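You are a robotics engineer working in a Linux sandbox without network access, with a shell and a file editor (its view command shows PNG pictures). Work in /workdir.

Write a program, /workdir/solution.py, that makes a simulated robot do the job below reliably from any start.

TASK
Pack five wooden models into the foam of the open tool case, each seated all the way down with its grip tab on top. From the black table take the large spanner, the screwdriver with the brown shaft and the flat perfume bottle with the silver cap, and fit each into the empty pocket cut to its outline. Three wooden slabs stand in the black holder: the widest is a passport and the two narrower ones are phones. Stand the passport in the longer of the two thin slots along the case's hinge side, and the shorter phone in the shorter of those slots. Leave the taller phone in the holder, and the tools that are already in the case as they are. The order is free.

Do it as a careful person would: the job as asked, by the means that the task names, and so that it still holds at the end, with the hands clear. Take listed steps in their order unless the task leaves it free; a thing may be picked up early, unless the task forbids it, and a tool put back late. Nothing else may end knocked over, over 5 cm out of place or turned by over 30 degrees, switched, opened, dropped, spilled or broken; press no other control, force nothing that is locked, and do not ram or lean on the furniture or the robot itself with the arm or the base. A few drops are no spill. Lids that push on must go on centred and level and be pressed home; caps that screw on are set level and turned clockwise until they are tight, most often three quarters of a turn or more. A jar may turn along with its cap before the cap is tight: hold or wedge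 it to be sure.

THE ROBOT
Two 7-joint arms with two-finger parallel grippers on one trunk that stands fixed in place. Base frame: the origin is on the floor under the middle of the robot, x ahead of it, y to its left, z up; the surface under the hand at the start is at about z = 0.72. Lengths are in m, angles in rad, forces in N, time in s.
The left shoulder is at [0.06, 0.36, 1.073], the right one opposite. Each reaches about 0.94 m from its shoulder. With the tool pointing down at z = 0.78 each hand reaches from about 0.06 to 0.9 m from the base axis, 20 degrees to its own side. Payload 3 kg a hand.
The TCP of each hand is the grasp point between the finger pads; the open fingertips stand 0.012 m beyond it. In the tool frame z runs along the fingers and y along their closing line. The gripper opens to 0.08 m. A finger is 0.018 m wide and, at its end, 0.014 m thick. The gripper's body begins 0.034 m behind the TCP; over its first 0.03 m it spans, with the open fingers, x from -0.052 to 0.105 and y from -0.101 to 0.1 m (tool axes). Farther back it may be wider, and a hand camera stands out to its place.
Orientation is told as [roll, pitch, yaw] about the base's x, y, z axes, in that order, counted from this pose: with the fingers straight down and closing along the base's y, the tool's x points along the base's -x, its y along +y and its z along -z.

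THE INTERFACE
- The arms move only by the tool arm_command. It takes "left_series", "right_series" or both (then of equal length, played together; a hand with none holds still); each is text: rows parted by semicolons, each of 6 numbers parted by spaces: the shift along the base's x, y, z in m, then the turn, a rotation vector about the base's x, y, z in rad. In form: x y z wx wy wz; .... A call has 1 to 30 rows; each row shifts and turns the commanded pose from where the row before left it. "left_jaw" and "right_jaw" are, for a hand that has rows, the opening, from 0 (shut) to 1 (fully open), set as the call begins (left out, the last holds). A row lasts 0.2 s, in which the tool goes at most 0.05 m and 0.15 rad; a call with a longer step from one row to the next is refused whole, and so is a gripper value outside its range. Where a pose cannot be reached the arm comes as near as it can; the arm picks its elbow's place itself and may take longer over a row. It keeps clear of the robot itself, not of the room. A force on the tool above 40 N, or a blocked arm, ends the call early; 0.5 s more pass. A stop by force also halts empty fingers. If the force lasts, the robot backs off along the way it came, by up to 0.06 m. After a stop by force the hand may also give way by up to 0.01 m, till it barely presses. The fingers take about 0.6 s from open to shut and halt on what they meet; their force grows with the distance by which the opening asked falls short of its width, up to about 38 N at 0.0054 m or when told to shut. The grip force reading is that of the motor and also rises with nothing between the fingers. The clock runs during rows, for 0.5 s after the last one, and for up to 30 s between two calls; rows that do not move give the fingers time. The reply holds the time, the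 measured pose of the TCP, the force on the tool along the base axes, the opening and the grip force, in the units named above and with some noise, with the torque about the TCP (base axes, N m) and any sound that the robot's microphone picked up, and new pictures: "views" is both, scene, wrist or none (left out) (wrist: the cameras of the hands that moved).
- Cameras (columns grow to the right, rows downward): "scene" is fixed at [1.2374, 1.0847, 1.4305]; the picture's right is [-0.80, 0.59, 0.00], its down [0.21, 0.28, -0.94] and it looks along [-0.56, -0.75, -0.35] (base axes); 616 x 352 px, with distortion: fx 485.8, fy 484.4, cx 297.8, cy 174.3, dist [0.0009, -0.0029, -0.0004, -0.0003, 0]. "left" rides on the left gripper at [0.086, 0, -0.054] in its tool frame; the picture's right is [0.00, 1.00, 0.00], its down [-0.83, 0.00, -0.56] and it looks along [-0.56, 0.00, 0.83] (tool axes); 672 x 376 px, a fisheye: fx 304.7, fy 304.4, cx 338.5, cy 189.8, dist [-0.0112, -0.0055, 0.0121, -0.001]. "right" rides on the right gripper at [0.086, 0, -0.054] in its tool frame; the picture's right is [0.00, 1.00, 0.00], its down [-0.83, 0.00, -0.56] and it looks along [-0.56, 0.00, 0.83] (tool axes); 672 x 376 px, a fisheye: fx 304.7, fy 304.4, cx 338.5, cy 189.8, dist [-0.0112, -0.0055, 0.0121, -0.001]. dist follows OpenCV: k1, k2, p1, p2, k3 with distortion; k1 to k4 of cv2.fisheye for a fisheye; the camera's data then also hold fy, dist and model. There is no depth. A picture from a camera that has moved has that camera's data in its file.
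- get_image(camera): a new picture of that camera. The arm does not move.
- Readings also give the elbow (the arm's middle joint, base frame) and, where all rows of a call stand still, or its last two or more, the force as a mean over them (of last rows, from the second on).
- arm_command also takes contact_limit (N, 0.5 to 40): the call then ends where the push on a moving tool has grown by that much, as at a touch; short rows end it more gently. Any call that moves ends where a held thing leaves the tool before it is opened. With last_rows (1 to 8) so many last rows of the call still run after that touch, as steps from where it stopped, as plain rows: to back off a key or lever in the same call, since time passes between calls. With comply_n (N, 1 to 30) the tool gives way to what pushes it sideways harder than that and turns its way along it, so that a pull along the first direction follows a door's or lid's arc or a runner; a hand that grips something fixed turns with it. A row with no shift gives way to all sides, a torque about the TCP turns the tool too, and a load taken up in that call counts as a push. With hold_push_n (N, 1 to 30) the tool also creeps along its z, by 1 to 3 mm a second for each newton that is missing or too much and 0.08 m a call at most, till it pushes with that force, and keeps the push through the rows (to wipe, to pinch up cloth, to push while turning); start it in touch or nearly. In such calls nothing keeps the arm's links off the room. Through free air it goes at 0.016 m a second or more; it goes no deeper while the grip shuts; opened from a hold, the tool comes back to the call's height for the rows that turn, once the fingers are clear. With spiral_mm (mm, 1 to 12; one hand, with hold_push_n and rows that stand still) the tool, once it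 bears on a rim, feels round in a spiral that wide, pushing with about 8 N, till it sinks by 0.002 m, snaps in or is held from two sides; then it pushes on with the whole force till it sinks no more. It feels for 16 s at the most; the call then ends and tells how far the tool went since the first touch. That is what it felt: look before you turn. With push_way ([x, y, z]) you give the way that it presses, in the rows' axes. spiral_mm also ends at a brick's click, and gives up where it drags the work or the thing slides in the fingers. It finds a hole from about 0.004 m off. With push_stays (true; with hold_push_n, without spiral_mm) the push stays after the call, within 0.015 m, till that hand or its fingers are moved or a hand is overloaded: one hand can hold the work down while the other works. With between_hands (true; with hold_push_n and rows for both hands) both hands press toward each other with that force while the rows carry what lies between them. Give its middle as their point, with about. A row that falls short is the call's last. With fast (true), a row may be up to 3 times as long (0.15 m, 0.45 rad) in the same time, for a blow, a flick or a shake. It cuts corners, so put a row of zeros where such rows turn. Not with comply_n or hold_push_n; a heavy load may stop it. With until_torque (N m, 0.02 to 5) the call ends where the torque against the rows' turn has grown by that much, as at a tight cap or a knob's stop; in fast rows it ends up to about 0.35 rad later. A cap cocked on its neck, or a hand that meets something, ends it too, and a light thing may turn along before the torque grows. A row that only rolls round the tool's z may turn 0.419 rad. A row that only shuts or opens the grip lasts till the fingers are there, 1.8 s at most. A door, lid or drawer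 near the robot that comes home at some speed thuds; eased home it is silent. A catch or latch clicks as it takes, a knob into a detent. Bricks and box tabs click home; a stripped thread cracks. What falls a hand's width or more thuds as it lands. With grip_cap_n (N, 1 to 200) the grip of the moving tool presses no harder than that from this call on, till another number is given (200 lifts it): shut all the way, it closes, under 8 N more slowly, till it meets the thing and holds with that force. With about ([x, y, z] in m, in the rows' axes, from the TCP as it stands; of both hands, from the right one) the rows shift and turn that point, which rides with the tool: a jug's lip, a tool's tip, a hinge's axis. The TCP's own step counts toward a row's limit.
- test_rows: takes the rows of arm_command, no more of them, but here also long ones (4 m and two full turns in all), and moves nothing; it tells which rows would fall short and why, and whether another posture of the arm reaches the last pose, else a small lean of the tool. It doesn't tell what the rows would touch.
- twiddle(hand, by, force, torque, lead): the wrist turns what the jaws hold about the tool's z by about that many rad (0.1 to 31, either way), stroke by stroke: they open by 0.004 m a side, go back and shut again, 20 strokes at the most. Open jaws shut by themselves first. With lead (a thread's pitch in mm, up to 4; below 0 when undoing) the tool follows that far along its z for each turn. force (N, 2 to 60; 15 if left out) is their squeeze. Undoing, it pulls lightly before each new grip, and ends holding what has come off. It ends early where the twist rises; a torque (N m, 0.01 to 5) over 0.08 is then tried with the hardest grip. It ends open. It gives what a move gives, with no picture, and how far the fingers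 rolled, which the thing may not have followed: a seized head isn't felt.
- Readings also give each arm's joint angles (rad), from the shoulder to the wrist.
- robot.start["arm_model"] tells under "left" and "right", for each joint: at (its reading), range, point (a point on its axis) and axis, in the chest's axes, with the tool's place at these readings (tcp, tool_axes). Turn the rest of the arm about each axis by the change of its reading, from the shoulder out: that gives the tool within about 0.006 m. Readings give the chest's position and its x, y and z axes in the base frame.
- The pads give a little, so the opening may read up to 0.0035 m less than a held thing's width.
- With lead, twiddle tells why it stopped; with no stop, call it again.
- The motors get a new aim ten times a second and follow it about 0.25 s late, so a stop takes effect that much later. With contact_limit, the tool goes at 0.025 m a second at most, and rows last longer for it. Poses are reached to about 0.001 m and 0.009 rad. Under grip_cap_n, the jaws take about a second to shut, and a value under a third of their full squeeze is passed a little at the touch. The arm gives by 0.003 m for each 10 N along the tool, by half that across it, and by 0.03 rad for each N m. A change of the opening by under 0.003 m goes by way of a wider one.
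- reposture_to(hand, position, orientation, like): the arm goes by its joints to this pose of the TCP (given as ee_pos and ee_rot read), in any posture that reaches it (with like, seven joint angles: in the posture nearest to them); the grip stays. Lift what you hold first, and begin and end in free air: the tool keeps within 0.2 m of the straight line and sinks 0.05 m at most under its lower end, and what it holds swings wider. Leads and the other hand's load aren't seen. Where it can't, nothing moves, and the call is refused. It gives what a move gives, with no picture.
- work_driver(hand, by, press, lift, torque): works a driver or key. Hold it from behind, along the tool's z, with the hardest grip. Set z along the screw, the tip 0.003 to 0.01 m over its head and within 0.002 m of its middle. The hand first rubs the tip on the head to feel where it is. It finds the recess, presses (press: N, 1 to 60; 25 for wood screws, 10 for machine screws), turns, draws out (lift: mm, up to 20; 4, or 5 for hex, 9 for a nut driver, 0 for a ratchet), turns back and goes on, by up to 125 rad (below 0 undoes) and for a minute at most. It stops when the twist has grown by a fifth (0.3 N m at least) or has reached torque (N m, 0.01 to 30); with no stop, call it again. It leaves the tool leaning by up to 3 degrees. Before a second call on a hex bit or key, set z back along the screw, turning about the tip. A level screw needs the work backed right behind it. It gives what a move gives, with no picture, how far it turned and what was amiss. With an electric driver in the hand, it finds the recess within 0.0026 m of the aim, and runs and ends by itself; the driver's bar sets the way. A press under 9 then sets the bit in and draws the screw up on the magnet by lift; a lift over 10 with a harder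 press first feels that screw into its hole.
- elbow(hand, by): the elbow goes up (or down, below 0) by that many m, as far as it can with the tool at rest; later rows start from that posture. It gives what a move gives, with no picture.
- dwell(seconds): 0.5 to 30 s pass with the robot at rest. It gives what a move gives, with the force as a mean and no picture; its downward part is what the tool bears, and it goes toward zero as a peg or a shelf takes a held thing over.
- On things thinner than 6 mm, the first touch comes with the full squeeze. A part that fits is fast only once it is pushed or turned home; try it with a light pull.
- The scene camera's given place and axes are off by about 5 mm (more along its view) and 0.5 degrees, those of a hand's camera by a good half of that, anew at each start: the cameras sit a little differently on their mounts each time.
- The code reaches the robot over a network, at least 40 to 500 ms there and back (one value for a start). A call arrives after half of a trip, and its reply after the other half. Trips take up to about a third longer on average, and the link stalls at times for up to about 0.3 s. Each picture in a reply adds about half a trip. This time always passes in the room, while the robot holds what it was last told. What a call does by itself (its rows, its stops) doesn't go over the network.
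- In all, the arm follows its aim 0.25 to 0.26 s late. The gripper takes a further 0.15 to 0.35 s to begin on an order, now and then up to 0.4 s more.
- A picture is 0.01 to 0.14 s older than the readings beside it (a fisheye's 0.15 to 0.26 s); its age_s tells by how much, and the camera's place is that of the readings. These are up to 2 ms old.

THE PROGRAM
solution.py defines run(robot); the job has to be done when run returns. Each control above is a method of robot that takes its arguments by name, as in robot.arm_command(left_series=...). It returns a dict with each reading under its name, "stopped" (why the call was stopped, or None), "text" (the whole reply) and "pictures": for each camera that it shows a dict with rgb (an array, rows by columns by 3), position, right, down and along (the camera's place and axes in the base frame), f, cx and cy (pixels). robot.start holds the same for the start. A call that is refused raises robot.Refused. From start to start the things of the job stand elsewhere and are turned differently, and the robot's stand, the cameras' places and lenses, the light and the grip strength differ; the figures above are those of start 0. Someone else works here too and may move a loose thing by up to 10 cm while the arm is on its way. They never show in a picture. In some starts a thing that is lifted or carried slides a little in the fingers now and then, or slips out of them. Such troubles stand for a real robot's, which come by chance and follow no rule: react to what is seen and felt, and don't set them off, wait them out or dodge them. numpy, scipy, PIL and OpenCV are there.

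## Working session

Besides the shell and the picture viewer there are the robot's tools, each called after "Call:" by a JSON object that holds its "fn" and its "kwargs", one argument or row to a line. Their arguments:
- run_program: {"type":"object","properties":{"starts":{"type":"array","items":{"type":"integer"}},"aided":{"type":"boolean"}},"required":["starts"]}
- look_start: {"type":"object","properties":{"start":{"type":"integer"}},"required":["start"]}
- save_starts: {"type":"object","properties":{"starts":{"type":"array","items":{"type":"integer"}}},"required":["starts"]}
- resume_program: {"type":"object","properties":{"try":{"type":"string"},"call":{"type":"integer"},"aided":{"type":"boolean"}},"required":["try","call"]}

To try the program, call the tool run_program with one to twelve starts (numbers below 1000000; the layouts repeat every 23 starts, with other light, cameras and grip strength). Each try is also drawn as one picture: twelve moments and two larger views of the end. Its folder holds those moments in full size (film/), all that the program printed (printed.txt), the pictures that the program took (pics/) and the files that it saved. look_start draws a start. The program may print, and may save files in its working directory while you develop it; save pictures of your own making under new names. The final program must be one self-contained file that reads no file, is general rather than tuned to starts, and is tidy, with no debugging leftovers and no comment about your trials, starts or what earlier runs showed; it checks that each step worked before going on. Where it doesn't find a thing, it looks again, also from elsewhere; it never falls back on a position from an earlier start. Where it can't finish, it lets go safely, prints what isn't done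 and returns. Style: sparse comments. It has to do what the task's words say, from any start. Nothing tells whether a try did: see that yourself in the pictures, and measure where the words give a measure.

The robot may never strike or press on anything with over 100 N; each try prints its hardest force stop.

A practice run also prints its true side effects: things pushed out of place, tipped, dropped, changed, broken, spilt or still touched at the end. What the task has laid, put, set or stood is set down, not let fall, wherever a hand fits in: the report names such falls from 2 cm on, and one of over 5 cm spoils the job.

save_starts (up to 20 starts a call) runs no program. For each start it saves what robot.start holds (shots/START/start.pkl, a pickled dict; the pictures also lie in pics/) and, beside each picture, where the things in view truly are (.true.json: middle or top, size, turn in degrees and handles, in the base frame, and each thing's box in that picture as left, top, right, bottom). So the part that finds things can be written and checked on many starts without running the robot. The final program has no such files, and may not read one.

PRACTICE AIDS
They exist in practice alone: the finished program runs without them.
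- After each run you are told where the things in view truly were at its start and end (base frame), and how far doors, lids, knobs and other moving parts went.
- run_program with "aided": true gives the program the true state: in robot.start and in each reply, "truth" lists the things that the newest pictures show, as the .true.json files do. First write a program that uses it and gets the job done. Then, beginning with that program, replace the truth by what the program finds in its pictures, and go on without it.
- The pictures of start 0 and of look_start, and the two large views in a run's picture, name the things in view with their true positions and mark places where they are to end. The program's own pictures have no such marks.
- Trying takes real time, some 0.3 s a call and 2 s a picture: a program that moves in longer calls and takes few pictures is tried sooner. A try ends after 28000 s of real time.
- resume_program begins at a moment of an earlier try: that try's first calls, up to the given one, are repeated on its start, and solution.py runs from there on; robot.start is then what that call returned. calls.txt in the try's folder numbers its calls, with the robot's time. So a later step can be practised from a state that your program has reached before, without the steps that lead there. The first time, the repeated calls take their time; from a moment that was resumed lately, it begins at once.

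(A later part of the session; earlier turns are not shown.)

Call:
{"fn": "run_program", "kwargs": {
  "starts": [112,113,114,115,116,117,118,119,120,121,122,123]
}}

```text
start 112: the program ran to its end; ended at 367 s after 144 calls; force stops 0; side effects: none; picture: runs/021_start112/film.png
truly, at the start (base frame, m): large wooden spanner middle [0.464, 0.205, 0.738], turned -125.0 degrees; large spanner pocket top [0.738, -0.018, 0.912], turned 1.0 degrees; wooden screwdriver middle [0.473, 0.484, 0.746], turned 46.0 degrees; screwdriver pocket top [0.726, 0.055, 0.898], turned 180.0 degrees; wooden passport middle [0.358, -0.113, 0.817], turned -90.0 degrees; passport pocket top [0.664, -0.229, 0.843], turned 0.0 degrees; small wooden phone middle [0.358, -0.256, 0.818], turned -90.0 degrees; wooden perfume bottle middle [0.299, 0.058, 0.744], turned -73.0 degrees; perfume pocket top [0.656, -0.158, 0.904], turned -90.0 degrees; near stay link middle [0.542, -0.316, 1.077], turned to -0.0 degrees (shut 0.0, open 178.0); near stay arm middle [0.538, -0.194, 0.982], turned to -0.0 degrees (shut -4.0, open 175.0); tool case lid middle [0.863, -0.429, 1.197], turned to 93.9 degrees (shut 0.0, open 94.0); near case latch middle [0.683, 0.176, 0.888], turned to 176.0 degrees (shut 0.0, open 176.0); large wooden phone middle [0.386, -0.256, 0.832], turned -90.0 degrees
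truly, at the end (base frame, m): large wooden spanner middle [0.739, -0.019, 0.931], turned 1.0 degrees; large spanner pocket top [0.738, -0.018, 0.912], turned 1.0 degrees; wooden screwdriver middle [0.727, 0.055, 0.925], turned 180.0 degrees; screwdriver pocket top [0.726, 0.055, 0.898], turned 180.0 degrees; wooden passport middle [0.664, -0.228, 0.917], turned 0.0 degrees; small wooden phone middle [0.771, -0.228, 0.893], turned 0.0 degrees; wooden perfume bottle middle [0.656, -0.154, 0.928], turned 91.0 degrees; perfume pocket top [0.656, -0.158, 0.904], turned -90.0 degrees; near stay link middle [0.542, -0.316, 1.077], turned to -0.0 degrees (shut 0.0, open 178.0)
truly, parts that move: near stay link turns from 0 (shut) to 178 (open) degrees: -0 at the start, -0 to -0 on the way, -0 at the end; near stay arm turns from -4 (shut) to 175 (open) degrees: -0 at the start, -0 to -0 on the way, -0 at the end; tool case lid turns from 0 (shut) to 94 (open) degrees: 93.9 at the start, 93.9 to 93.9 on the way, 93.9 at the end; near case latch turns from 0 (shut) to 176 (open) degrees: 176 at the start, 176 to 176 on the way, 176 at the end; far stay arm turns from -4 (shut) to 175 (open) degrees: -0 at the start, -0 to -0 on the way, -0 at the end
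Setback with the screwdriver: the screwdriver is not where it was

start 113: the program ran to its end; ended at 341 s after 135 calls; force stops 0; side effects: none; picture: runs/021_start113/film.png
truly, at the start (base frame, m): large wooden spanner middle [0.491, 0.158, 0.738], turned 10.0 degrees; large spanner pocket top [0.738, -0.068, 0.912], turned 1.0 degrees; wooden screwdriver middle [0.469, 0.373, 0.746], turned 60.0 degrees; screwdriver pocket top [0.726, 0.005, 0.898], turned 180.0 degrees; wooden passport middle [0.358, -0.162, 0.817], turned -90.0 degrees; passport pocket top [0.664, -0.279, 0.843], turned 0.0 degrees; small wooden phone middle [0.358, -0.306, 0.818], turned -90.0 degrees; phone pocket top [0.771, -0.278, 0.818], turned 0.0 degrees; wooden perfume bottle middle [0.299, 0.009, 0.744], turned -73.0 degrees; perfume pocket top [0.657, -0.208, 0.904], turned -90.0 degrees; near stay link middle [0.542, -0.366, 1.077], turned to -0.0 degrees (shut 0.0, open 178.0); near stay arm middle [0.538, -0.244, 0.982], turned to -0.0 degrees (shut -4.0, open 175.0); near case latch middle [0.683, 0.126, 0.888], turned to 176.0 degrees (shut 0.0, open 176.0); large wooden phone middle [0.386, -0.306, 0.832], turned -90.0 degrees; slotted holder middle [0.37, -0.23, 0.759], turned -90.0 degrees
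truly, at the end (base frame, m): large wooden spanner middle [0.738, -0.068, 0.931], turned 0.0 degrees; large spanner pocket top [0.738, -0.068, 0.912], turned 1.0 degrees; wooden screwdriver middle [0.726, 0.005, 0.925], turned -180.0 degrees; screwdriver pocket top [0.726, 0.005, 0.898], turned 180.0 degrees; wooden passport middle [0.663, -0.278, 0.917], turned 0.0 degrees; small wooden phone middle [0.77, -0.277, 0.893], turned 0.0 degrees; wooden perfume bottle middle [0.657, -0.205, 0.928], turned 91.0 degrees; perfume pocket top [0.657, -0.208, 0.904], turned -90.0 degrees; near stay link middle [0.542, -0.366, 1.077], turned to -0.0 degrees (shut 0.0, open 178.0)
truly, parts that move: near stay link turns from 0 (shut) to 178 (open) degrees: -0 at the start, -0 to -0 on the way, -0 at the end; near stay arm turns from -4 (shut) to 175 (open) degrees: -0 at the start, -0 to -0 on the way, -0 at the end; near case latch turns from 0 (shut) to 176 (open) degrees: 176 at the start, 176 to 176 on the way, 176 at the end; tool case lid turns from 0 (shut) to 94 (open) degrees: 93.9 at the start, 93.9 to 93.9 on the way, 93.9 at the end; far case latch turns from 0 (shut) to 176 (open) degrees: 176 at the start, 176 to 176 on the way, 176 at the end

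start 114: the program ran to its end; ended at 350 s after 139 calls; force stops 0; side effects: none; picture: runs/021_start114/film.png
truly, at the start (base frame, m): large wooden spanner middle [0.49, 0.081, 0.738], turned 82.0 degrees; large spanner pocket top [0.788, -0.068, 0.912], turned 1.0 degrees; wooden screwdriver middle [0.406, 0.357, 0.746], turned 56.0 degrees; screwdriver pocket top [0.776, 0.005, 0.898], turned 180.0 degrees; wooden passport middle [0.408, -0.163, 0.817], turned -90.0 degrees; small wooden phone middle [0.408, -0.306, 0.818], turned -90.0 degrees; wooden perfume bottle middle [0.349, 0.008, 0.744], turned -73.0 degrees; perfume pocket top [0.706, -0.208, 0.904], turned -90.0 degrees; near stay link middle [0.591, -0.366, 1.077], turned to -0.0 degrees (shut 0.0, open 178.0); near stay arm middle [0.588, -0.244, 0.982], turned to -0.0 degrees (shut -4.0, open 175.0); near case latch middle [0.733, 0.126, 0.888], turned to 176.0 degrees (shut 0.0, open 176.0); large wooden phone middle [0.436, -0.306, 0.832], turned -90.0 degrees; slotted holder middle [0.42, -0.23, 0.759], turned -90.0 degrees
truly, at the end (base frame, m): large wooden spanner middle [0.787, -0.068, 0.931], turned 1.0 degrees; large spanner pocket top [0.788, -0.068, 0.912], turned 1.0 degrees; wooden screwdriver middle [0.776, 0.004, 0.925], turned -180.0 degrees; screwdriver pocket top [0.776, 0.005, 0.898], turned 180.0 degrees; wooden passport middle [0.715, -0.28, 0.917], turned 0.0 degrees; small wooden phone middle [0.821, -0.278, 0.893], turned 0.0 degrees; wooden perfume bottle middle [0.706, -0.204, 0.928], turned 91.0 degrees; perfume pocket top [0.706, -0.208, 0.904], turned -90.0 degrees; near stay link middle [0.591, -0.366, 1.077], turned to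 -0.0 degrees (shut 0.0, open 178.0)
truly, parts that move: near stay link turns from 0 (shut) to 178 (open) degrees: -0 at the start, -0 to -0 on the way, -0 at the end; near stay arm turns from -4 (shut) to 175 (open) degrees: -0 at the start, -0 to -0 on the way, -0 at the end; near case latch turns from 0 (shut) to 176 (open) degrees: 176 at the start, 176 to 176 on the way, 176 at the end; tool case lid turns from 0 (shut) to 94 (open) degrees: 93.9 at the start, 93.9 to 93.9 on the way, 93.9 at the end; far case latch turns from 0 (shut) to 176 (open) degrees: 176 at the start, 176 to 176 on the way, 176 at the end; far stay arm turns from -4 (shut) to 175 (open) degrees: -0 at the start, -0 to -0 on the way, -0 at the end
Setback with the screwdriver: the screwdriver is not where it was

start 115: the program ran to its end; ended at 324 s after 129 calls; force stops 0; side effects: none; picture: runs/021_start115/film.png
truly, at the start (base frame, m): large wooden spanner middle [0.441, 0.346, 0.738], turned -92.0 degrees; large spanner pocket top [0.788, -0.018, 0.912], turned 1.0 degrees; wooden screwdriver middle [0.318, 0.253, 0.746], turned -70.0 degrees; screwdriver pocket top [0.776, 0.055, 0.898], turned 180.0 degrees; wooden passport middle [0.408, -0.112, 0.817], turned -90.0 degrees; small wooden phone middle [0.408, -0.256, 0.818], turned -90.0 degrees; wooden perfume bottle middle [0.349, 0.059, 0.744], turned -73.0 degrees; perfume pocket top [0.707, -0.158, 0.904], turned -90.0 degrees; near stay link middle [0.592, -0.316, 1.077], turned to -0.0 degrees (shut 0.0, open 178.0); near stay arm middle [0.588, -0.194, 0.982], turned to -0.0 degrees (shut -4.0, open 175.0); near case latch middle [0.733, 0.176, 0.888], turned to 176.0 degrees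 (shut 0.0, open 176.0); large wooden phone middle [0.436, -0.256, 0.832], turned -90.0 degrees; slotted holder middle [0.42, -0.18, 0.759], turned -90.0 degrees
truly, at the end (base frame, m): large wooden spanner middle [0.79, -0.018, 0.931], turned 1.0 degrees; large spanner pocket top [0.788, -0.018, 0.912], turned 1.0 degrees; wooden screwdriver middle [0.776, 0.055, 0.925], turned 180.0 degrees; screwdriver pocket top [0.776, 0.055, 0.898], turned -180.0 degrees; wooden passport middle [0.715, -0.228, 0.917], turned 0.0 degrees; small wooden phone middle [0.821, -0.228, 0.893], turned 0.0 degrees; wooden perfume bottle middle [0.707, -0.156, 0.928], turned 91.0 degrees; perfume pocket top [0.707, -0.158, 0.904], turned -90.0 degrees; near stay link middle [0.592, -0.316, 1.077], turned to -0.0 degrees (shut 0.0, open 178.0)
truly, parts that move: near stay link turns from 0 (shut) to 178 (open) degrees: -0 at the start, -0 to -0 on the way, -0 at the end; near stay arm turns from -4 (shut) to 175 (open) degrees: -0 at the start, -0 to -0 on the way, -0 at the end; near case latch turns from 0 (shut) to 176 (open) degrees: 176 at the start, 176 to 176 on the way, 176 at the end; tool case lid turns from 0 (shut) to 94 (open) degrees: 93.9 at the start, 93.9 to 93.9 on the way, 93.9 at the end

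start 116: the program ran to its end; ended at 343 s after 128 calls; force stops 0; side effects: none; picture: runs/021_start116/film.png
truly, at the start (base frame, m): large wooden spanner middle [0.427, 0.008, 0.738], turned -90.0 degrees; large spanner pocket top [0.738, -0.118, 0.912], turned 1.0 degrees; wooden screwdriver middle [0.353, 0.396, 0.746], turned -37.0 degrees; screwdriver pocket top [0.726, -0.045, 0.898], turned 180.0 degrees; wooden passport middle [0.358, -0.212, 0.817], turned -90.0 degrees; passport pocket top [0.664, -0.329, 0.843], turned 0.0 degrees; small wooden phone middle [0.358, -0.356, 0.818], turned -90.0 degrees; wooden perfume bottle middle [0.299, -0.041, 0.744], turned -73.0 degrees; perfume pocket top [0.657, -0.258, 0.904], turned -90.0 degrees; near stay link middle [0.542, -0.416, 1.077], turned to -0.0 degrees (shut 0.0, open 178.0); near stay arm middle [0.538, -0.294, 0.982], turned to -0.0 degrees (shut -4.0, open 175.0); tool case lid middle [0.863, -0.529, 1.197], turned to 93.9 degrees (shut 0.0, open 94.0); near case latch middle [0.683, 0.076, 0.888], turned to 176.0 degrees (shut 0.0, open 176.0); large wooden phone middle [0.386, -0.356, 0.832], turned -90.0 degrees
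truly, at the end (base frame, m): large wooden spanner middle [0.738, -0.117, 0.931], turned 0.0 degrees; large spanner pocket top [0.738, -0.118, 0.912], turned 1.0 degrees; wooden screwdriver middle [0.726, -0.045, 0.925], turned -180.0 degrees; screwdriver pocket top [0.726, -0.045, 0.898], turned -180.0 degrees; wooden passport middle [0.664, -0.326, 0.917], turned 0.0 degrees; small wooden phone middle [0.771, -0.33, 0.893], turned 0.0 degrees; wooden perfume bottle middle [0.657, -0.256, 0.928], turned 91.0 degrees; perfume pocket top [0.657, -0.258, 0.904], turned -90.0 degrees; near stay link middle [0.542, -0.416, 1.077], turned to -0.0 degrees (shut 0.0, open 178.0); near stay arm middle [0.538, -0.294, 0.982], turned to -0.0 degrees (shut -4.0, open 175.0); large wooden phone middle [0.386, -0.356, 0.832], turned -90.0 degrees
truly, parts that move: near stay link turns from 0 (shut) to 178 (open) degrees: -0 at the start, -0 to -0 on the way, -0 at the end; near stay arm turns from -4 (shut) to 175 (open) degrees: -0 at the start, -0 to -0 on the way, -0 at the end; tool case lid turns from 0 (shut) to 94 (open) degrees: 93.9 at the start, 93.9 to 93.9 on the way, 93.9 at the end; near case latch turns from 0 (shut) to 176 (open) degrees: 176 at the start, 176 to 176 on the way, 176 at the end; far case latch turns from 0 (shut) to 176 (open) degrees: 176 at the start, 176 to 176 on the way, 176 at the end

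start 117: the program ran to its end; ended at 496 s after 181 calls; force stops 0; side effects: none; picture: runs/021_start117/film.png
truly, at the start (base frame, m): large wooden spanner middle [0.353, 0.188, 0.738], turned 2.0 degrees; large spanner pocket top [0.788, -0.018, 0.912], turned 1.0 degrees; wooden screwdriver middle [0.365, 0.45, 0.746], turned -127.0 degrees; screwdriver pocket top [0.776, 0.055, 0.898], turned 180.0 degrees; wooden passport middle [0.408, -0.112, 0.817], turned -90.0 degrees; small wooden phone middle [0.408, -0.256, 0.818], turned -90.0 degrees; wooden perfume bottle middle [0.349, 0.059, 0.744], turned -73.0 degrees; perfume pocket top [0.707, -0.158, 0.904], turned -90.0 degrees; near stay link middle [0.592, -0.316, 1.077], turned to -0.0 degrees (shut 0.0, open 178.0); near stay arm middle [0.588, -0.194, 0.982], turned to -0.0 degrees (shut -4.0, open 175.0); near case latch middle [0.733, 0.176, 0.888], turned to 176.0 degrees (shut 0.0, open 176.0); large wooden phone middle [0.436, -0.256, 0.832], turned -90.0 degrees; tool case lid middle [0.913, -0.429, 1.197], turned to 93.9 degrees (shut 0.0, open 94.0); slotted holder middle [0.42, -0.18, 0.759], turned -90.0 degrees
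truly, at the end (base frame, m): large wooden spanner middle [0.789, -0.018, 0.931], turned 1.0 degrees; large spanner pocket top [0.788, -0.018, 0.912], turned 1.0 degrees; wooden screwdriver middle [0.777, 0.055, 0.925], turned -180.0 degrees; screwdriver pocket top [0.776, 0.055, 0.898], turned 180.0 degrees; wooden passport middle [0.714, -0.23, 0.917], turned 0.0 degrees; small wooden phone middle [0.821, -0.229, 0.893], turned 0.0 degrees; wooden perfume bottle middle [0.707, -0.154, 0.928], turned 91.0 degrees; perfume pocket top [0.707, -0.158, 0.904], turned -90.0 degrees; near stay link middle [0.592, -0.316, 1.077], turned to -0.0 degrees (shut 0.0, open 178.0)
truly, parts that move: near stay link turns from 0 (shut) to 178 (open) degrees: -0 at the start, -0 to -0 on the way, -0 at the end; near stay arm turns from -4 (shut) to 175 (open) degrees: -0 at the start, -0 to -0 on the way, -0 at the end; near case latch turns from 0 (shut) to 176 (open) degrees: 176 at the start, 176 to 176 on the way, 176 at the end; tool case lid turns from 0 (shut) to 94 (open) degrees: 93.9 at the start, 93.9 to 93.9 on the way, 93.9 at the end; far stay arm turns from -4 (shut) to 175 (open) degrees: -0 at the start, -0 to -0 on the way, -0 at the end
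Setback with the passport: stopped in row 7 (right hand): the held thing left the tool; the commanded pose is now the measured one
Setback with the screwdriver: the screwdriver is not where it was
Setback with the screwdriver: stopped in row 17 (left hand): the held thing left the tool; the commanded pose is now the measured one

start 118: the program ran to its end; ended at 628 s after 233 calls; force stops 0; side effects: none; picture: runs/021_start118/film.png
truly, at the start (base frame, m): large wooden spanner middle [0.432, 0.201, 0.738], turned -77.0 degrees; large spanner pocket top [0.738, -0.018, 0.912], turned 1.0 degrees; wooden screwdriver middle [0.296, 0.229, 0.746], turned -84.0 degrees; screwdriver pocket top [0.726, 0.055, 0.898], turned 180.0 degrees; wooden passport middle [0.358, -0.113, 0.817], turned -90.0 degrees; small wooden phone middle [0.358, -0.256, 0.818], turned -90.0 degrees; wooden perfume bottle middle [0.299, 0.058, 0.744], turned -73.0 degrees; perfume pocket top [0.656, -0.158, 0.904], turned -90.0 degrees; near stay link middle [0.542, -0.316, 1.077], turned to -0.0 degrees (shut 0.0, open 178.0); near stay arm middle [0.538, -0.194, 0.982], turned to -0.0 degrees (shut -4.0, open 175.0); near case latch middle [0.683, 0.176, 0.888], turned to 176.0 degrees (shut 0.0, open 176.0); large wooden phone middle [0.386, -0.256, 0.832], turned -90.0 degrees; tool case lid middle [0.863, -0.429, 1.197], turned to 93.9 degrees (shut 0.0, open 94.0); wooden torch middle [0.993, 0.055, 0.921], turned 180.0 degrees; slotted holder middle [0.37, -0.18, 0.759], turned -90.0 degrees
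truly, at the end (base frame, m): large wooden spanner middle [0.738, -0.018, 0.931], turned 0.0 degrees; large spanner pocket top [0.738, -0.018, 0.912], turned 1.0 degrees; wooden screwdriver middle [0.727, 0.055, 0.925], turned -180.0 degrees; screwdriver pocket top [0.726, 0.055, 0.898], turned 180.0 degrees; wooden passport middle [0.664, -0.228, 0.917], turned 0.0 degrees; small wooden phone middle [0.769, -0.227, 0.893], turned -180.0 degrees; wooden perfume bottle middle [0.655, -0.155, 0.928], turned 91.0 degrees; perfume pocket top [0.656, -0.158, 0.904], turned -90.0 degrees; near stay link middle [0.542, -0.316, 1.077], turned to -0.0 degrees (shut 0.0, open 178.0)
truly, parts that move: near stay link turns from 0 (shut) to 178 (open) degrees: -0 at the start, -0 to -0 on the way, -0 at the end; near stay arm turns from -4 (shut) to 175 (open) degrees: -0 at the start, -0 to -0 on the way, -0 at the end; near case latch turns from 0 (shut) to 176 (open) degrees: 176 at the start, 176 to 176 on the way, 176 at the end; tool case lid turns from 0 (shut) to 94 (open) degrees: 93.9 at the start, 93.9 to 93.9 on the way, 93.9 at the end; far case latch turns from 0 (shut) to 176 (open) degrees: 176 at the start, 176 to 176 on the way, 176 at the end
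Setback with the passport: stopped in row 8 (right hand): the held thing left the tool; the commanded pose is now the measured one
Setback with the short phone: stopped in row 8 (left hand): the held thing left the tool; the commanded pose is now the measured one
Setback with the short phone: stopped in row 7 (right hand): the held thing left the tool; the commanded pose is now the measured one
Setback with the screwdriver: stopped in row 2 (right hand): the held thing left the tool; the commanded pose is now the measured one
Setback with the large spanner: stopped in row 9 (left hand): the held thing left the tool; the commanded pose is now the measured one
Setback with the large spanner: the large spanner is not where it was

start 119: the program ran to its end; ended at 368 s after 127 calls; force stops 0; side effects: none; picture: runs/021_start119/film.png
truly, at the start (base frame, m): large wooden spanner middle [0.469, -0.088, 0.738], turned -93.0 degrees; large spanner pocket top [0.738, -0.118, 0.912], turned 1.0 degrees; wooden screwdriver middle [0.303, 0.278, 0.746], turned 165.0 degrees; screwdriver pocket top [0.726, -0.045, 0.898], turned 180.0 degrees; wooden passport middle [0.358, -0.213, 0.817], turned -90.0 degrees; passport pocket top [0.664, -0.329, 0.843], turned 0.0 degrees; small wooden phone middle [0.358, -0.356, 0.818], turned -90.0 degrees; wooden perfume bottle middle [0.299, -0.042, 0.744], turned -73.0 degrees; perfume pocket top [0.656, -0.258, 0.904], turned -90.0 degrees; near stay link middle [0.541, -0.416, 1.077], turned to -0.0 degrees (shut 0.0, open 178.0); near stay arm middle [0.538, -0.294, 0.982], turned to -0.0 degrees (shut -4.0, open 175.0); large wooden phone middle [0.386, -0.356, 0.832], turned -90.0 degrees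; slotted holder middle [0.37, -0.28, 0.759], turned -90.0 degrees; perfume bottle cap middle [0.298, -0.079, 0.732], turned 71.0 degrees; near case latch middle [0.683, 0.076, 0.888], turned to 176.0 degrees (shut 0.0, open 176.0)
truly, at the end (base frame, m): large wooden spanner middle [0.739, -0.119, 0.931], turned 0.0 degrees; large spanner pocket top [0.738, -0.118, 0.912], turned 1.0 degrees; wooden screwdriver middle [0.727, -0.045, 0.925], turned 180.0 degrees; screwdriver pocket top [0.726, -0.045, 0.898], turned 180.0 degrees; wooden passport middle [0.664, -0.329, 0.917], turned 180.0 degrees; small wooden phone middle [0.77, -0.327, 0.893], turned 0.0 degrees; wooden perfume bottle middle [0.656, -0.254, 0.928], turned 91.0 degrees; perfume pocket top [0.656, -0.258, 0.904], turned -90.0 degrees; near stay link middle [0.541, -0.416, 1.077], turned to -0.0 degrees (shut 0.0, open 178.0); near stay arm middle [0.538, -0.294, 0.982], turned to -0.0 degrees (shut -4.0, open 175.0); large wooden phone middle [0.386, -0.356, 0.832], turned -90.0 degrees
truly, parts that move: near stay link turns from 0 (shut) to 178 (open) degrees: -0 at the start, -0 to -0 on the way, -0 at the end; near stay arm turns from -4 (shut) to 175 (open) degrees: -0 at the start, -0 to -0 on the way, -0 at the end; near case latch turns from 0 (shut) to 176 (open) degrees: 176 at the start, 176 to 176 on the way, 176 at the end; tool case lid turns from 0 (shut) to 94 (open) degrees: 93.9 at the start, 93.9 to 93.9 on the way, 93.9 at the end; far case latch turns from 0 (shut) to 176 (open) degrees: 176 at the start, 176 to 176 on the way, 176 at the end

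start 120: the program ran to its end; ended at 596 s after 212 calls; force stops 1, the hardest at 40 N; side effects: none; picture: runs/021_start120/film.png
truly, at the start (base frame, m): large wooden spanner middle [0.434, 0.134, 0.738], turned 13.0 degrees; large spanner pocket top [0.788, -0.068, 0.912], turned 1.0 degrees; wooden screwdriver middle [0.353, 0.34, 0.746], turned 154.0 degrees; screwdriver pocket top [0.776, 0.005, 0.898], turned 180.0 degrees; wooden passport middle [0.408, -0.162, 0.817], turned -90.0 degrees; small wooden phone middle [0.408, -0.306, 0.818], turned -90.0 degrees; wooden perfume bottle middle [0.349, 0.009, 0.744], turned -73.0 degrees; perfume pocket top [0.707, -0.208, 0.904], turned -90.0 degrees; near stay link middle [0.592, -0.366, 1.077], turned to -0.0 degrees (shut 0.0, open 178.0); near stay arm middle [0.588, -0.244, 0.982], turned to -0.0 degrees (shut -4.0, open 175.0); near case latch middle [0.733, 0.126, 0.888], turned to 176.0 degrees (shut 0.0, open 176.0); large wooden phone middle [0.436, -0.306, 0.832], turned -90.0 degrees; tool case lid middle [0.913, -0.479, 1.197], turned to 93.9 degrees (shut 0.0, open 94.0)
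truly, at the end (base frame, m): large wooden spanner middle [0.789, -0.068, 0.931], turned 1.0 degrees; large spanner pocket top [0.788, -0.068, 0.912], turned 1.0 degrees; wooden screwdriver middle [0.777, 0.005, 0.925], turned 180.0 degrees; screwdriver pocket top [0.776, 0.005, 0.898], turned 180.0 degrees; wooden passport middle [0.714, -0.279, 0.917], turned 0.0 degrees; small wooden phone middle [0.821, -0.279, 0.893], turned 0.0 degrees; wooden perfume bottle middle [0.707, -0.205, 0.928], turned 92.0 degrees; perfume pocket top [0.707, -0.208, 0.904], turned -90.0 degrees; near stay link middle [0.592, -0.366, 1.077], turned to -0.0 degrees (shut 0.0, open 178.0)
truly, parts that move: near stay link turns from 0 (shut) to 178 (open) degrees: -0 at the start, -0 to -0 on the way, -0 at the end; near stay arm turns from -4 (shut) to 175 (open) degrees: -0 at the start, -0 to -0 on the way, -0 at the end; near case latch turns from 0 (shut) to 176 (open) degrees: 176 at the start, 176 to 176 on the way, 176 at the end; tool case lid turns from 0 (shut) to 94 (open) degrees: 93.9 at the start, 93.9 to 93.9 on the way, 93.9 at the end; far case latch turns from 0 (shut) to 176 (open) degrees: 176 at the start, 176 to 176 on the way, 176 at the end; far stay arm turns from -4 (shut) to 175 (open) degrees: -0 at the start, -0 to -0 on the way, -0 at the end
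Setback with the perfume bottle: stopped in row 12 (right hand): the held thing left the tool; the commanded pose is now the measured one
Setback with the passport: stopped in row 7 (right hand): the held thing left the tool; the commanded pose is now the measured one
Setback with the passport: stopped in row 7 (right hand): the held thing left the tool; the commanded pose is now the measured one
Setback with the screwdriver: the screwdriver is not where it was
Setback with the large spanner: stopped in row 7 (right hand): the held thing left the tool; the commanded pose is now the measured one
Setback with the large spanner: stopped in row 7 (right hand): the held thing left the tool; the commanded pose is now the measured one

start 121: the program ran to its end; ended at 383 s after 138 calls; force stops 0; side effects: none; picture: runs/021_start121/film.png
truly, at the start (base frame, m): large wooden spanner middle [0.303, 0.245, 0.738], turned -81.0 degrees; large spanner pocket top [0.788, -0.068, 0.912], turned 1.0 degrees; wooden screwdriver middle [0.498, 0.485, 0.746], turned 179.0 degrees; screwdriver pocket top [0.776, 0.005, 0.898], turned 180.0 degrees; wooden passport middle [0.408, -0.162, 0.817], turned -90.0 degrees; small wooden phone middle [0.408, -0.306, 0.818], turned -90.0 degrees; wooden perfume bottle middle [0.349, 0.009, 0.744], turned -73.0 degrees; perfume pocket top [0.707, -0.208, 0.904], turned -90.0 degrees; near stay link middle [0.592, -0.366, 1.077], turned to -0.0 degrees (shut 0.0, open 178.0); near stay arm middle [0.588, -0.244, 0.982], turned to -0.0 degrees (shut -4.0, open 175.0); large wooden phone middle [0.436, -0.306, 0.832], turned -90.0 degrees; near case latch middle [0.733, 0.126, 0.888], turned to 176.0 degrees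 (shut 0.0, open 176.0); slotted holder middle [0.42, -0.23, 0.759], turned -90.0 degrees; tool case lid middle [0.913, -0.479, 1.197], turned to 93.9 degrees (shut 0.0, open 94.0)
truly, at the end (base frame, m): large wooden spanner middle [0.789, -0.068, 0.931], turned 1.0 degrees; large spanner pocket top [0.788, -0.068, 0.912], turned 1.0 degrees; wooden screwdriver middle [0.776, 0.005, 0.925], turned 180.0 degrees; wooden passport middle [0.714, -0.279, 0.917], turned 0.0 degrees; small wooden phone middle [0.82, -0.279, 0.893], turned -1.0 degrees; wooden perfume bottle middle [0.706, -0.205, 0.928], turned 92.0 degrees; perfume pocket top [0.707, -0.208, 0.904], turned -90.0 degrees; near stay link middle [0.592, -0.366, 1.077], turned to -0.0 degrees (shut 0.0, open 178.0)
truly, parts that move: near stay link turns from 0 (shut) to 178 (open) degrees: -0 at the start, -0 to -0 on the way, -0 at the end; near stay arm turns from -4 (shut) to 175 (open) degrees: -0 at the start, -0 to -0 on the way, -0 at the end; near case latch turns from 0 (shut) to 176 (open) degrees: 176 at the start, 176 to 176 on the way, 176 at the end; tool case lid turns from 0 (shut) to 94 (open) degrees: 93.9 at the start, 93.9 to 93.9 on the way, 93.9 at the end; far case latch turns from 0 (shut) to 176 (open) degrees: 176 at the start, 176 to 176 on the way, 176 at the end; far stay arm turns from -4 (shut) to 175 (open) degrees: -0 at the start, -0 to -0 on the way, -0 at the end
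Setback with the screwdriver: stopped in row 8 (left hand): the held thing left the tool; the commanded pose is now the measured one

start 122: the program ran to its end; ended at 340 s after 130 calls; force stops 0; side effects: none; picture: runs/021_start122/film.png
truly, at the start (base frame, m): large wooden spanner middle [0.446, 0.196, 0.738], turned 120.0 degrees; large spanner pocket top [0.788, -0.118, 0.912], turned 1.0 degrees; wooden screwdriver middle [0.504, 0.444, 0.746], turned 25.0 degrees; screwdriver pocket top [0.776, -0.045, 0.898], turned 180.0 degrees; wooden passport middle [0.408, -0.212, 0.817], turned -90.0 degrees; small wooden phone middle [0.408, -0.356, 0.818], turned -90.0 degrees; wooden perfume bottle middle [0.349, -0.041, 0.744], turned -73.0 degrees; perfume pocket top [0.707, -0.258, 0.904], turned -90.0 degrees; near stay arm middle [0.588, -0.294, 0.982], turned to -0.0 degrees (shut -4.0, open 175.0); near stay link middle [0.592, -0.416, 1.077], turned to -0.0 degrees (shut 0.0, open 178.0); large wooden phone middle [0.436, -0.356, 0.832], turned -90.0 degrees; slotted holder middle [0.42, -0.28, 0.759], turned -90.0 degrees; near case latch middle [0.733, 0.076, 0.888], turned to 176.0 degrees (shut 0.0, open 176.0)
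truly, at the end (base frame, m): large wooden spanner middle [0.79, -0.118, 0.931], turned 1.0 degrees; large spanner pocket top [0.788, -0.118, 0.912], turned 1.0 degrees; wooden screwdriver middle [0.777, -0.045, 0.925], turned -180.0 degrees; screwdriver pocket top [0.776, -0.045, 0.898], turned -180.0 degrees; wooden passport middle [0.714, -0.331, 0.917], turned 0.0 degrees; small wooden phone middle [0.821, -0.328, 0.893], turned 0.0 degrees; wooden perfume bottle middle [0.706, -0.255, 0.928], turned 91.0 degrees; perfume pocket top [0.707, -0.258, 0.904], turned -90.0 degrees; near stay link middle [0.592, -0.416, 1.077], turned to -0.0 degrees (shut 0.0, open 178.0); near stay arm middle [0.588, -0.294, 0.982], turned to -0.0 degrees (shut -4.0, open 175.0)
truly, parts that move: near stay arm turns from -4 (shut) to 175 (open) degrees: -0 at the start, -0 to -0 on the way, -0 at the end; near stay link turns from 0 (shut) to 178 (open) degrees: -0 at the start, -0 to -0 on the way, -0 at the end; near case latch turns from 0 (shut) to 176 (open) degrees: 176 at the start, 176 to 176 on the way, 176 at the end; tool case lid turns from 0 (shut) to 94 (open) degrees: 93.9 at the start, 93.9 to 93.9 on the way, 93.9 at the end; far case latch turns from 0 (shut) to 176 (open) degrees: 176 at the start, 176 to 176 on the way, 176 at the end; far stay arm turns from -4 (shut) to 175 (open) degrees: -0 at the start, -0 to -0 on the way, -0 at the end

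start 123: the program ran to its end; ended at 392 s after 145 calls; force stops 0; side effects: none; picture: runs/021_start123/film.png
truly, at the start (base frame, m): large wooden spanner middle [0.442, 0.117, 0.738], turned -70.0 degrees; large spanner pocket top [0.738, -0.118, 0.912], turned 1.0 degrees; wooden screwdriver middle [0.315, 0.314, 0.746], turned -166.0 degrees; screwdriver pocket top [0.726, -0.045, 0.898], turned 180.0 degrees; wooden passport middle [0.358, -0.213, 0.817], turned -90.0 degrees; passport pocket top [0.664, -0.329, 0.843], turned 0.0 degrees; small wooden phone middle [0.358, -0.356, 0.818], turned -90.0 degrees; phone pocket top [0.771, -0.328, 0.818], turned 0.0 degrees; wooden perfume bottle middle [0.299, -0.042, 0.744], turned -73.0 degrees; perfume pocket top [0.656, -0.258, 0.904], turned -90.0 degrees; near stay link middle [0.541, -0.416, 1.077], turned to -0.0 degrees (shut 0.0, open 178.0); near stay arm middle [0.538, -0.294, 0.982], turned to -0.0 degrees (shut -4.0, open 175.0); large wooden phone middle [0.386, -0.356, 0.832], turned -90.0 degrees; near case latch middle [0.683, 0.076, 0.888], turned to 176.0 degrees (shut 0.0, open 176.0); slotted holder middle [0.37, -0.28, 0.759], turned -90.0 degrees
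truly, at the end (base frame, m): large wooden spanner middle [0.739, -0.118, 0.931], turned 1.0 degrees; large spanner pocket top [0.738, -0.118, 0.912], turned 1.0 degrees; wooden screwdriver middle [0.725, -0.046, 0.925], turned 180.0 degrees; screwdriver pocket top [0.726, -0.045, 0.898], turned 180.0 degrees; wooden passport middle [0.663, -0.328, 0.917], turned 0.0 degrees; small wooden phone middle [0.77, -0.328, 0.893], turned 0.0 degrees; wooden perfume bottle middle [0.657, -0.255, 0.928], turned 92.0 degrees; perfume pocket top [0.656, -0.258, 0.904], turned -90.0 degrees; near stay link middle [0.541, -0.416, 1.077], turned to -0.0 degrees (shut 0.0, open 178.0); near stay arm middle [0.538, -0.294, 0.982], turned to -0.0 degrees (shut -4.0, open 175.0); large wooden phone middle [0.386, -0.356, 0.832], turned -90.0 degrees
truly, parts that move: near stay link turns from 0 (shut) to 178 (open) degrees: -0 at the start, -0 to -0 on the way, -0 at the end; near stay arm turns from -4 (shut) to 175 (open) degrees: -0 at the start, -0 to -0 on the way, -0 at the end; near case latch turns from 0 (shut) to 176 (open) degrees: 176 at the start, 176 to 176 on the way, 176 at the end; tool case lid turns from 0 (shut) to 94 (open) degrees: 93.9 at the start, 93.9 to 93.9 on the way, 93.9 at the end; far case latch turns from 0 (shut) to 176 (open) degrees: 176 at the start, 176 to 176 on the way, 176 at the end
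Setback with the screwdriver: the fingers missed the screwdriver
```

```bash
cd /workdir && md5sum solution.py && wc -l solution.py && python -m py_compile solution.py && echo compiled && grep -nE "open\(|truth|pickle|imwrite|\.save\(" solution.py; ls runs | tail -15; ls runs/021_start120; cat runs/021_start120/printed.txt
```

```text
6ea0214a53cc26ab0d41d5a6faa382c1  solution.py
1650 solution.py
compiled
980:    def open(self, opening):
1436:        arm.open(plan.opening)
1460:            arm.open(0)
1465:        arm.open(plan.opening)
1543:        arm.open(plan.opening)
1560:        arm.open(plan.opening)
020_start71
020_start72
020_start73
021_start112
021_start113
021_start114
021_start115
021_start116
021_start117
021_start118
021_start119
021_start120
021_start121
021_start122
021_start123
calls.txt
film
film.png
pics
printed.txt
solution.py
Setback with the perfume bottle: stopped in row 12 (right hand): the held thing left the tool; the commanded pose is now the measured one
Setback with the passport: stopped in row 7 (right hand): the held thing left the tool; the commanded pose is now the measured one
Setback with the passport: stopped in row 7 (right hand): the held thing left the tool; the commanded pose is now the measured one
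Setback with the screwdriver: the screwdriver is not where it was
Setback with the large spanner: stopped in row 7 (right hand): the held thing left the tool; the commanded pose is now the measured one
Setback with the large spanner: stopped in row 7 (right hand): the held thing left the tool; the commanded pose is now the measured one
```

View /workdir/runs/021_start120/film.png

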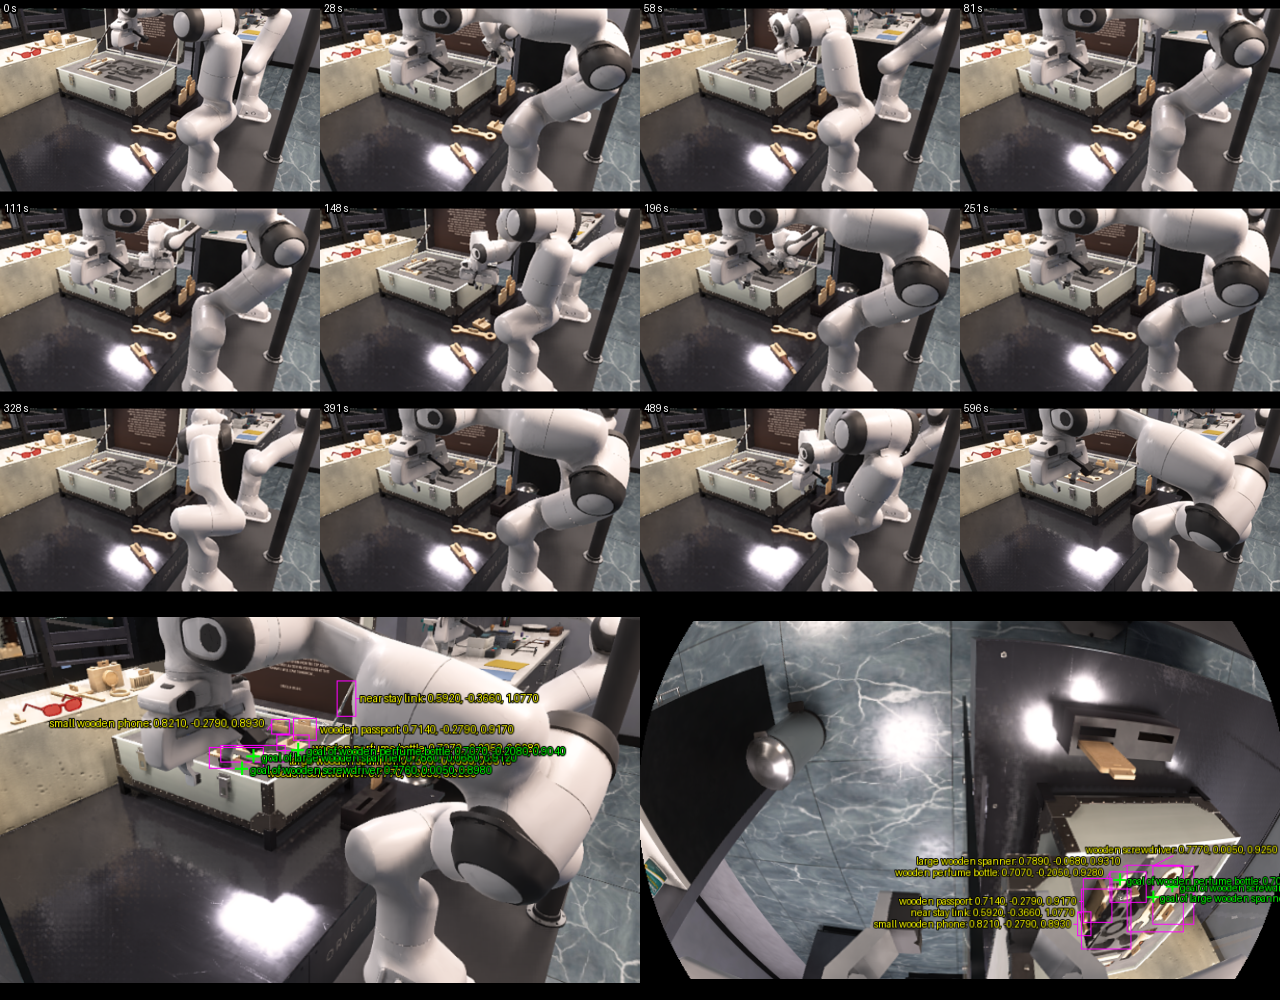

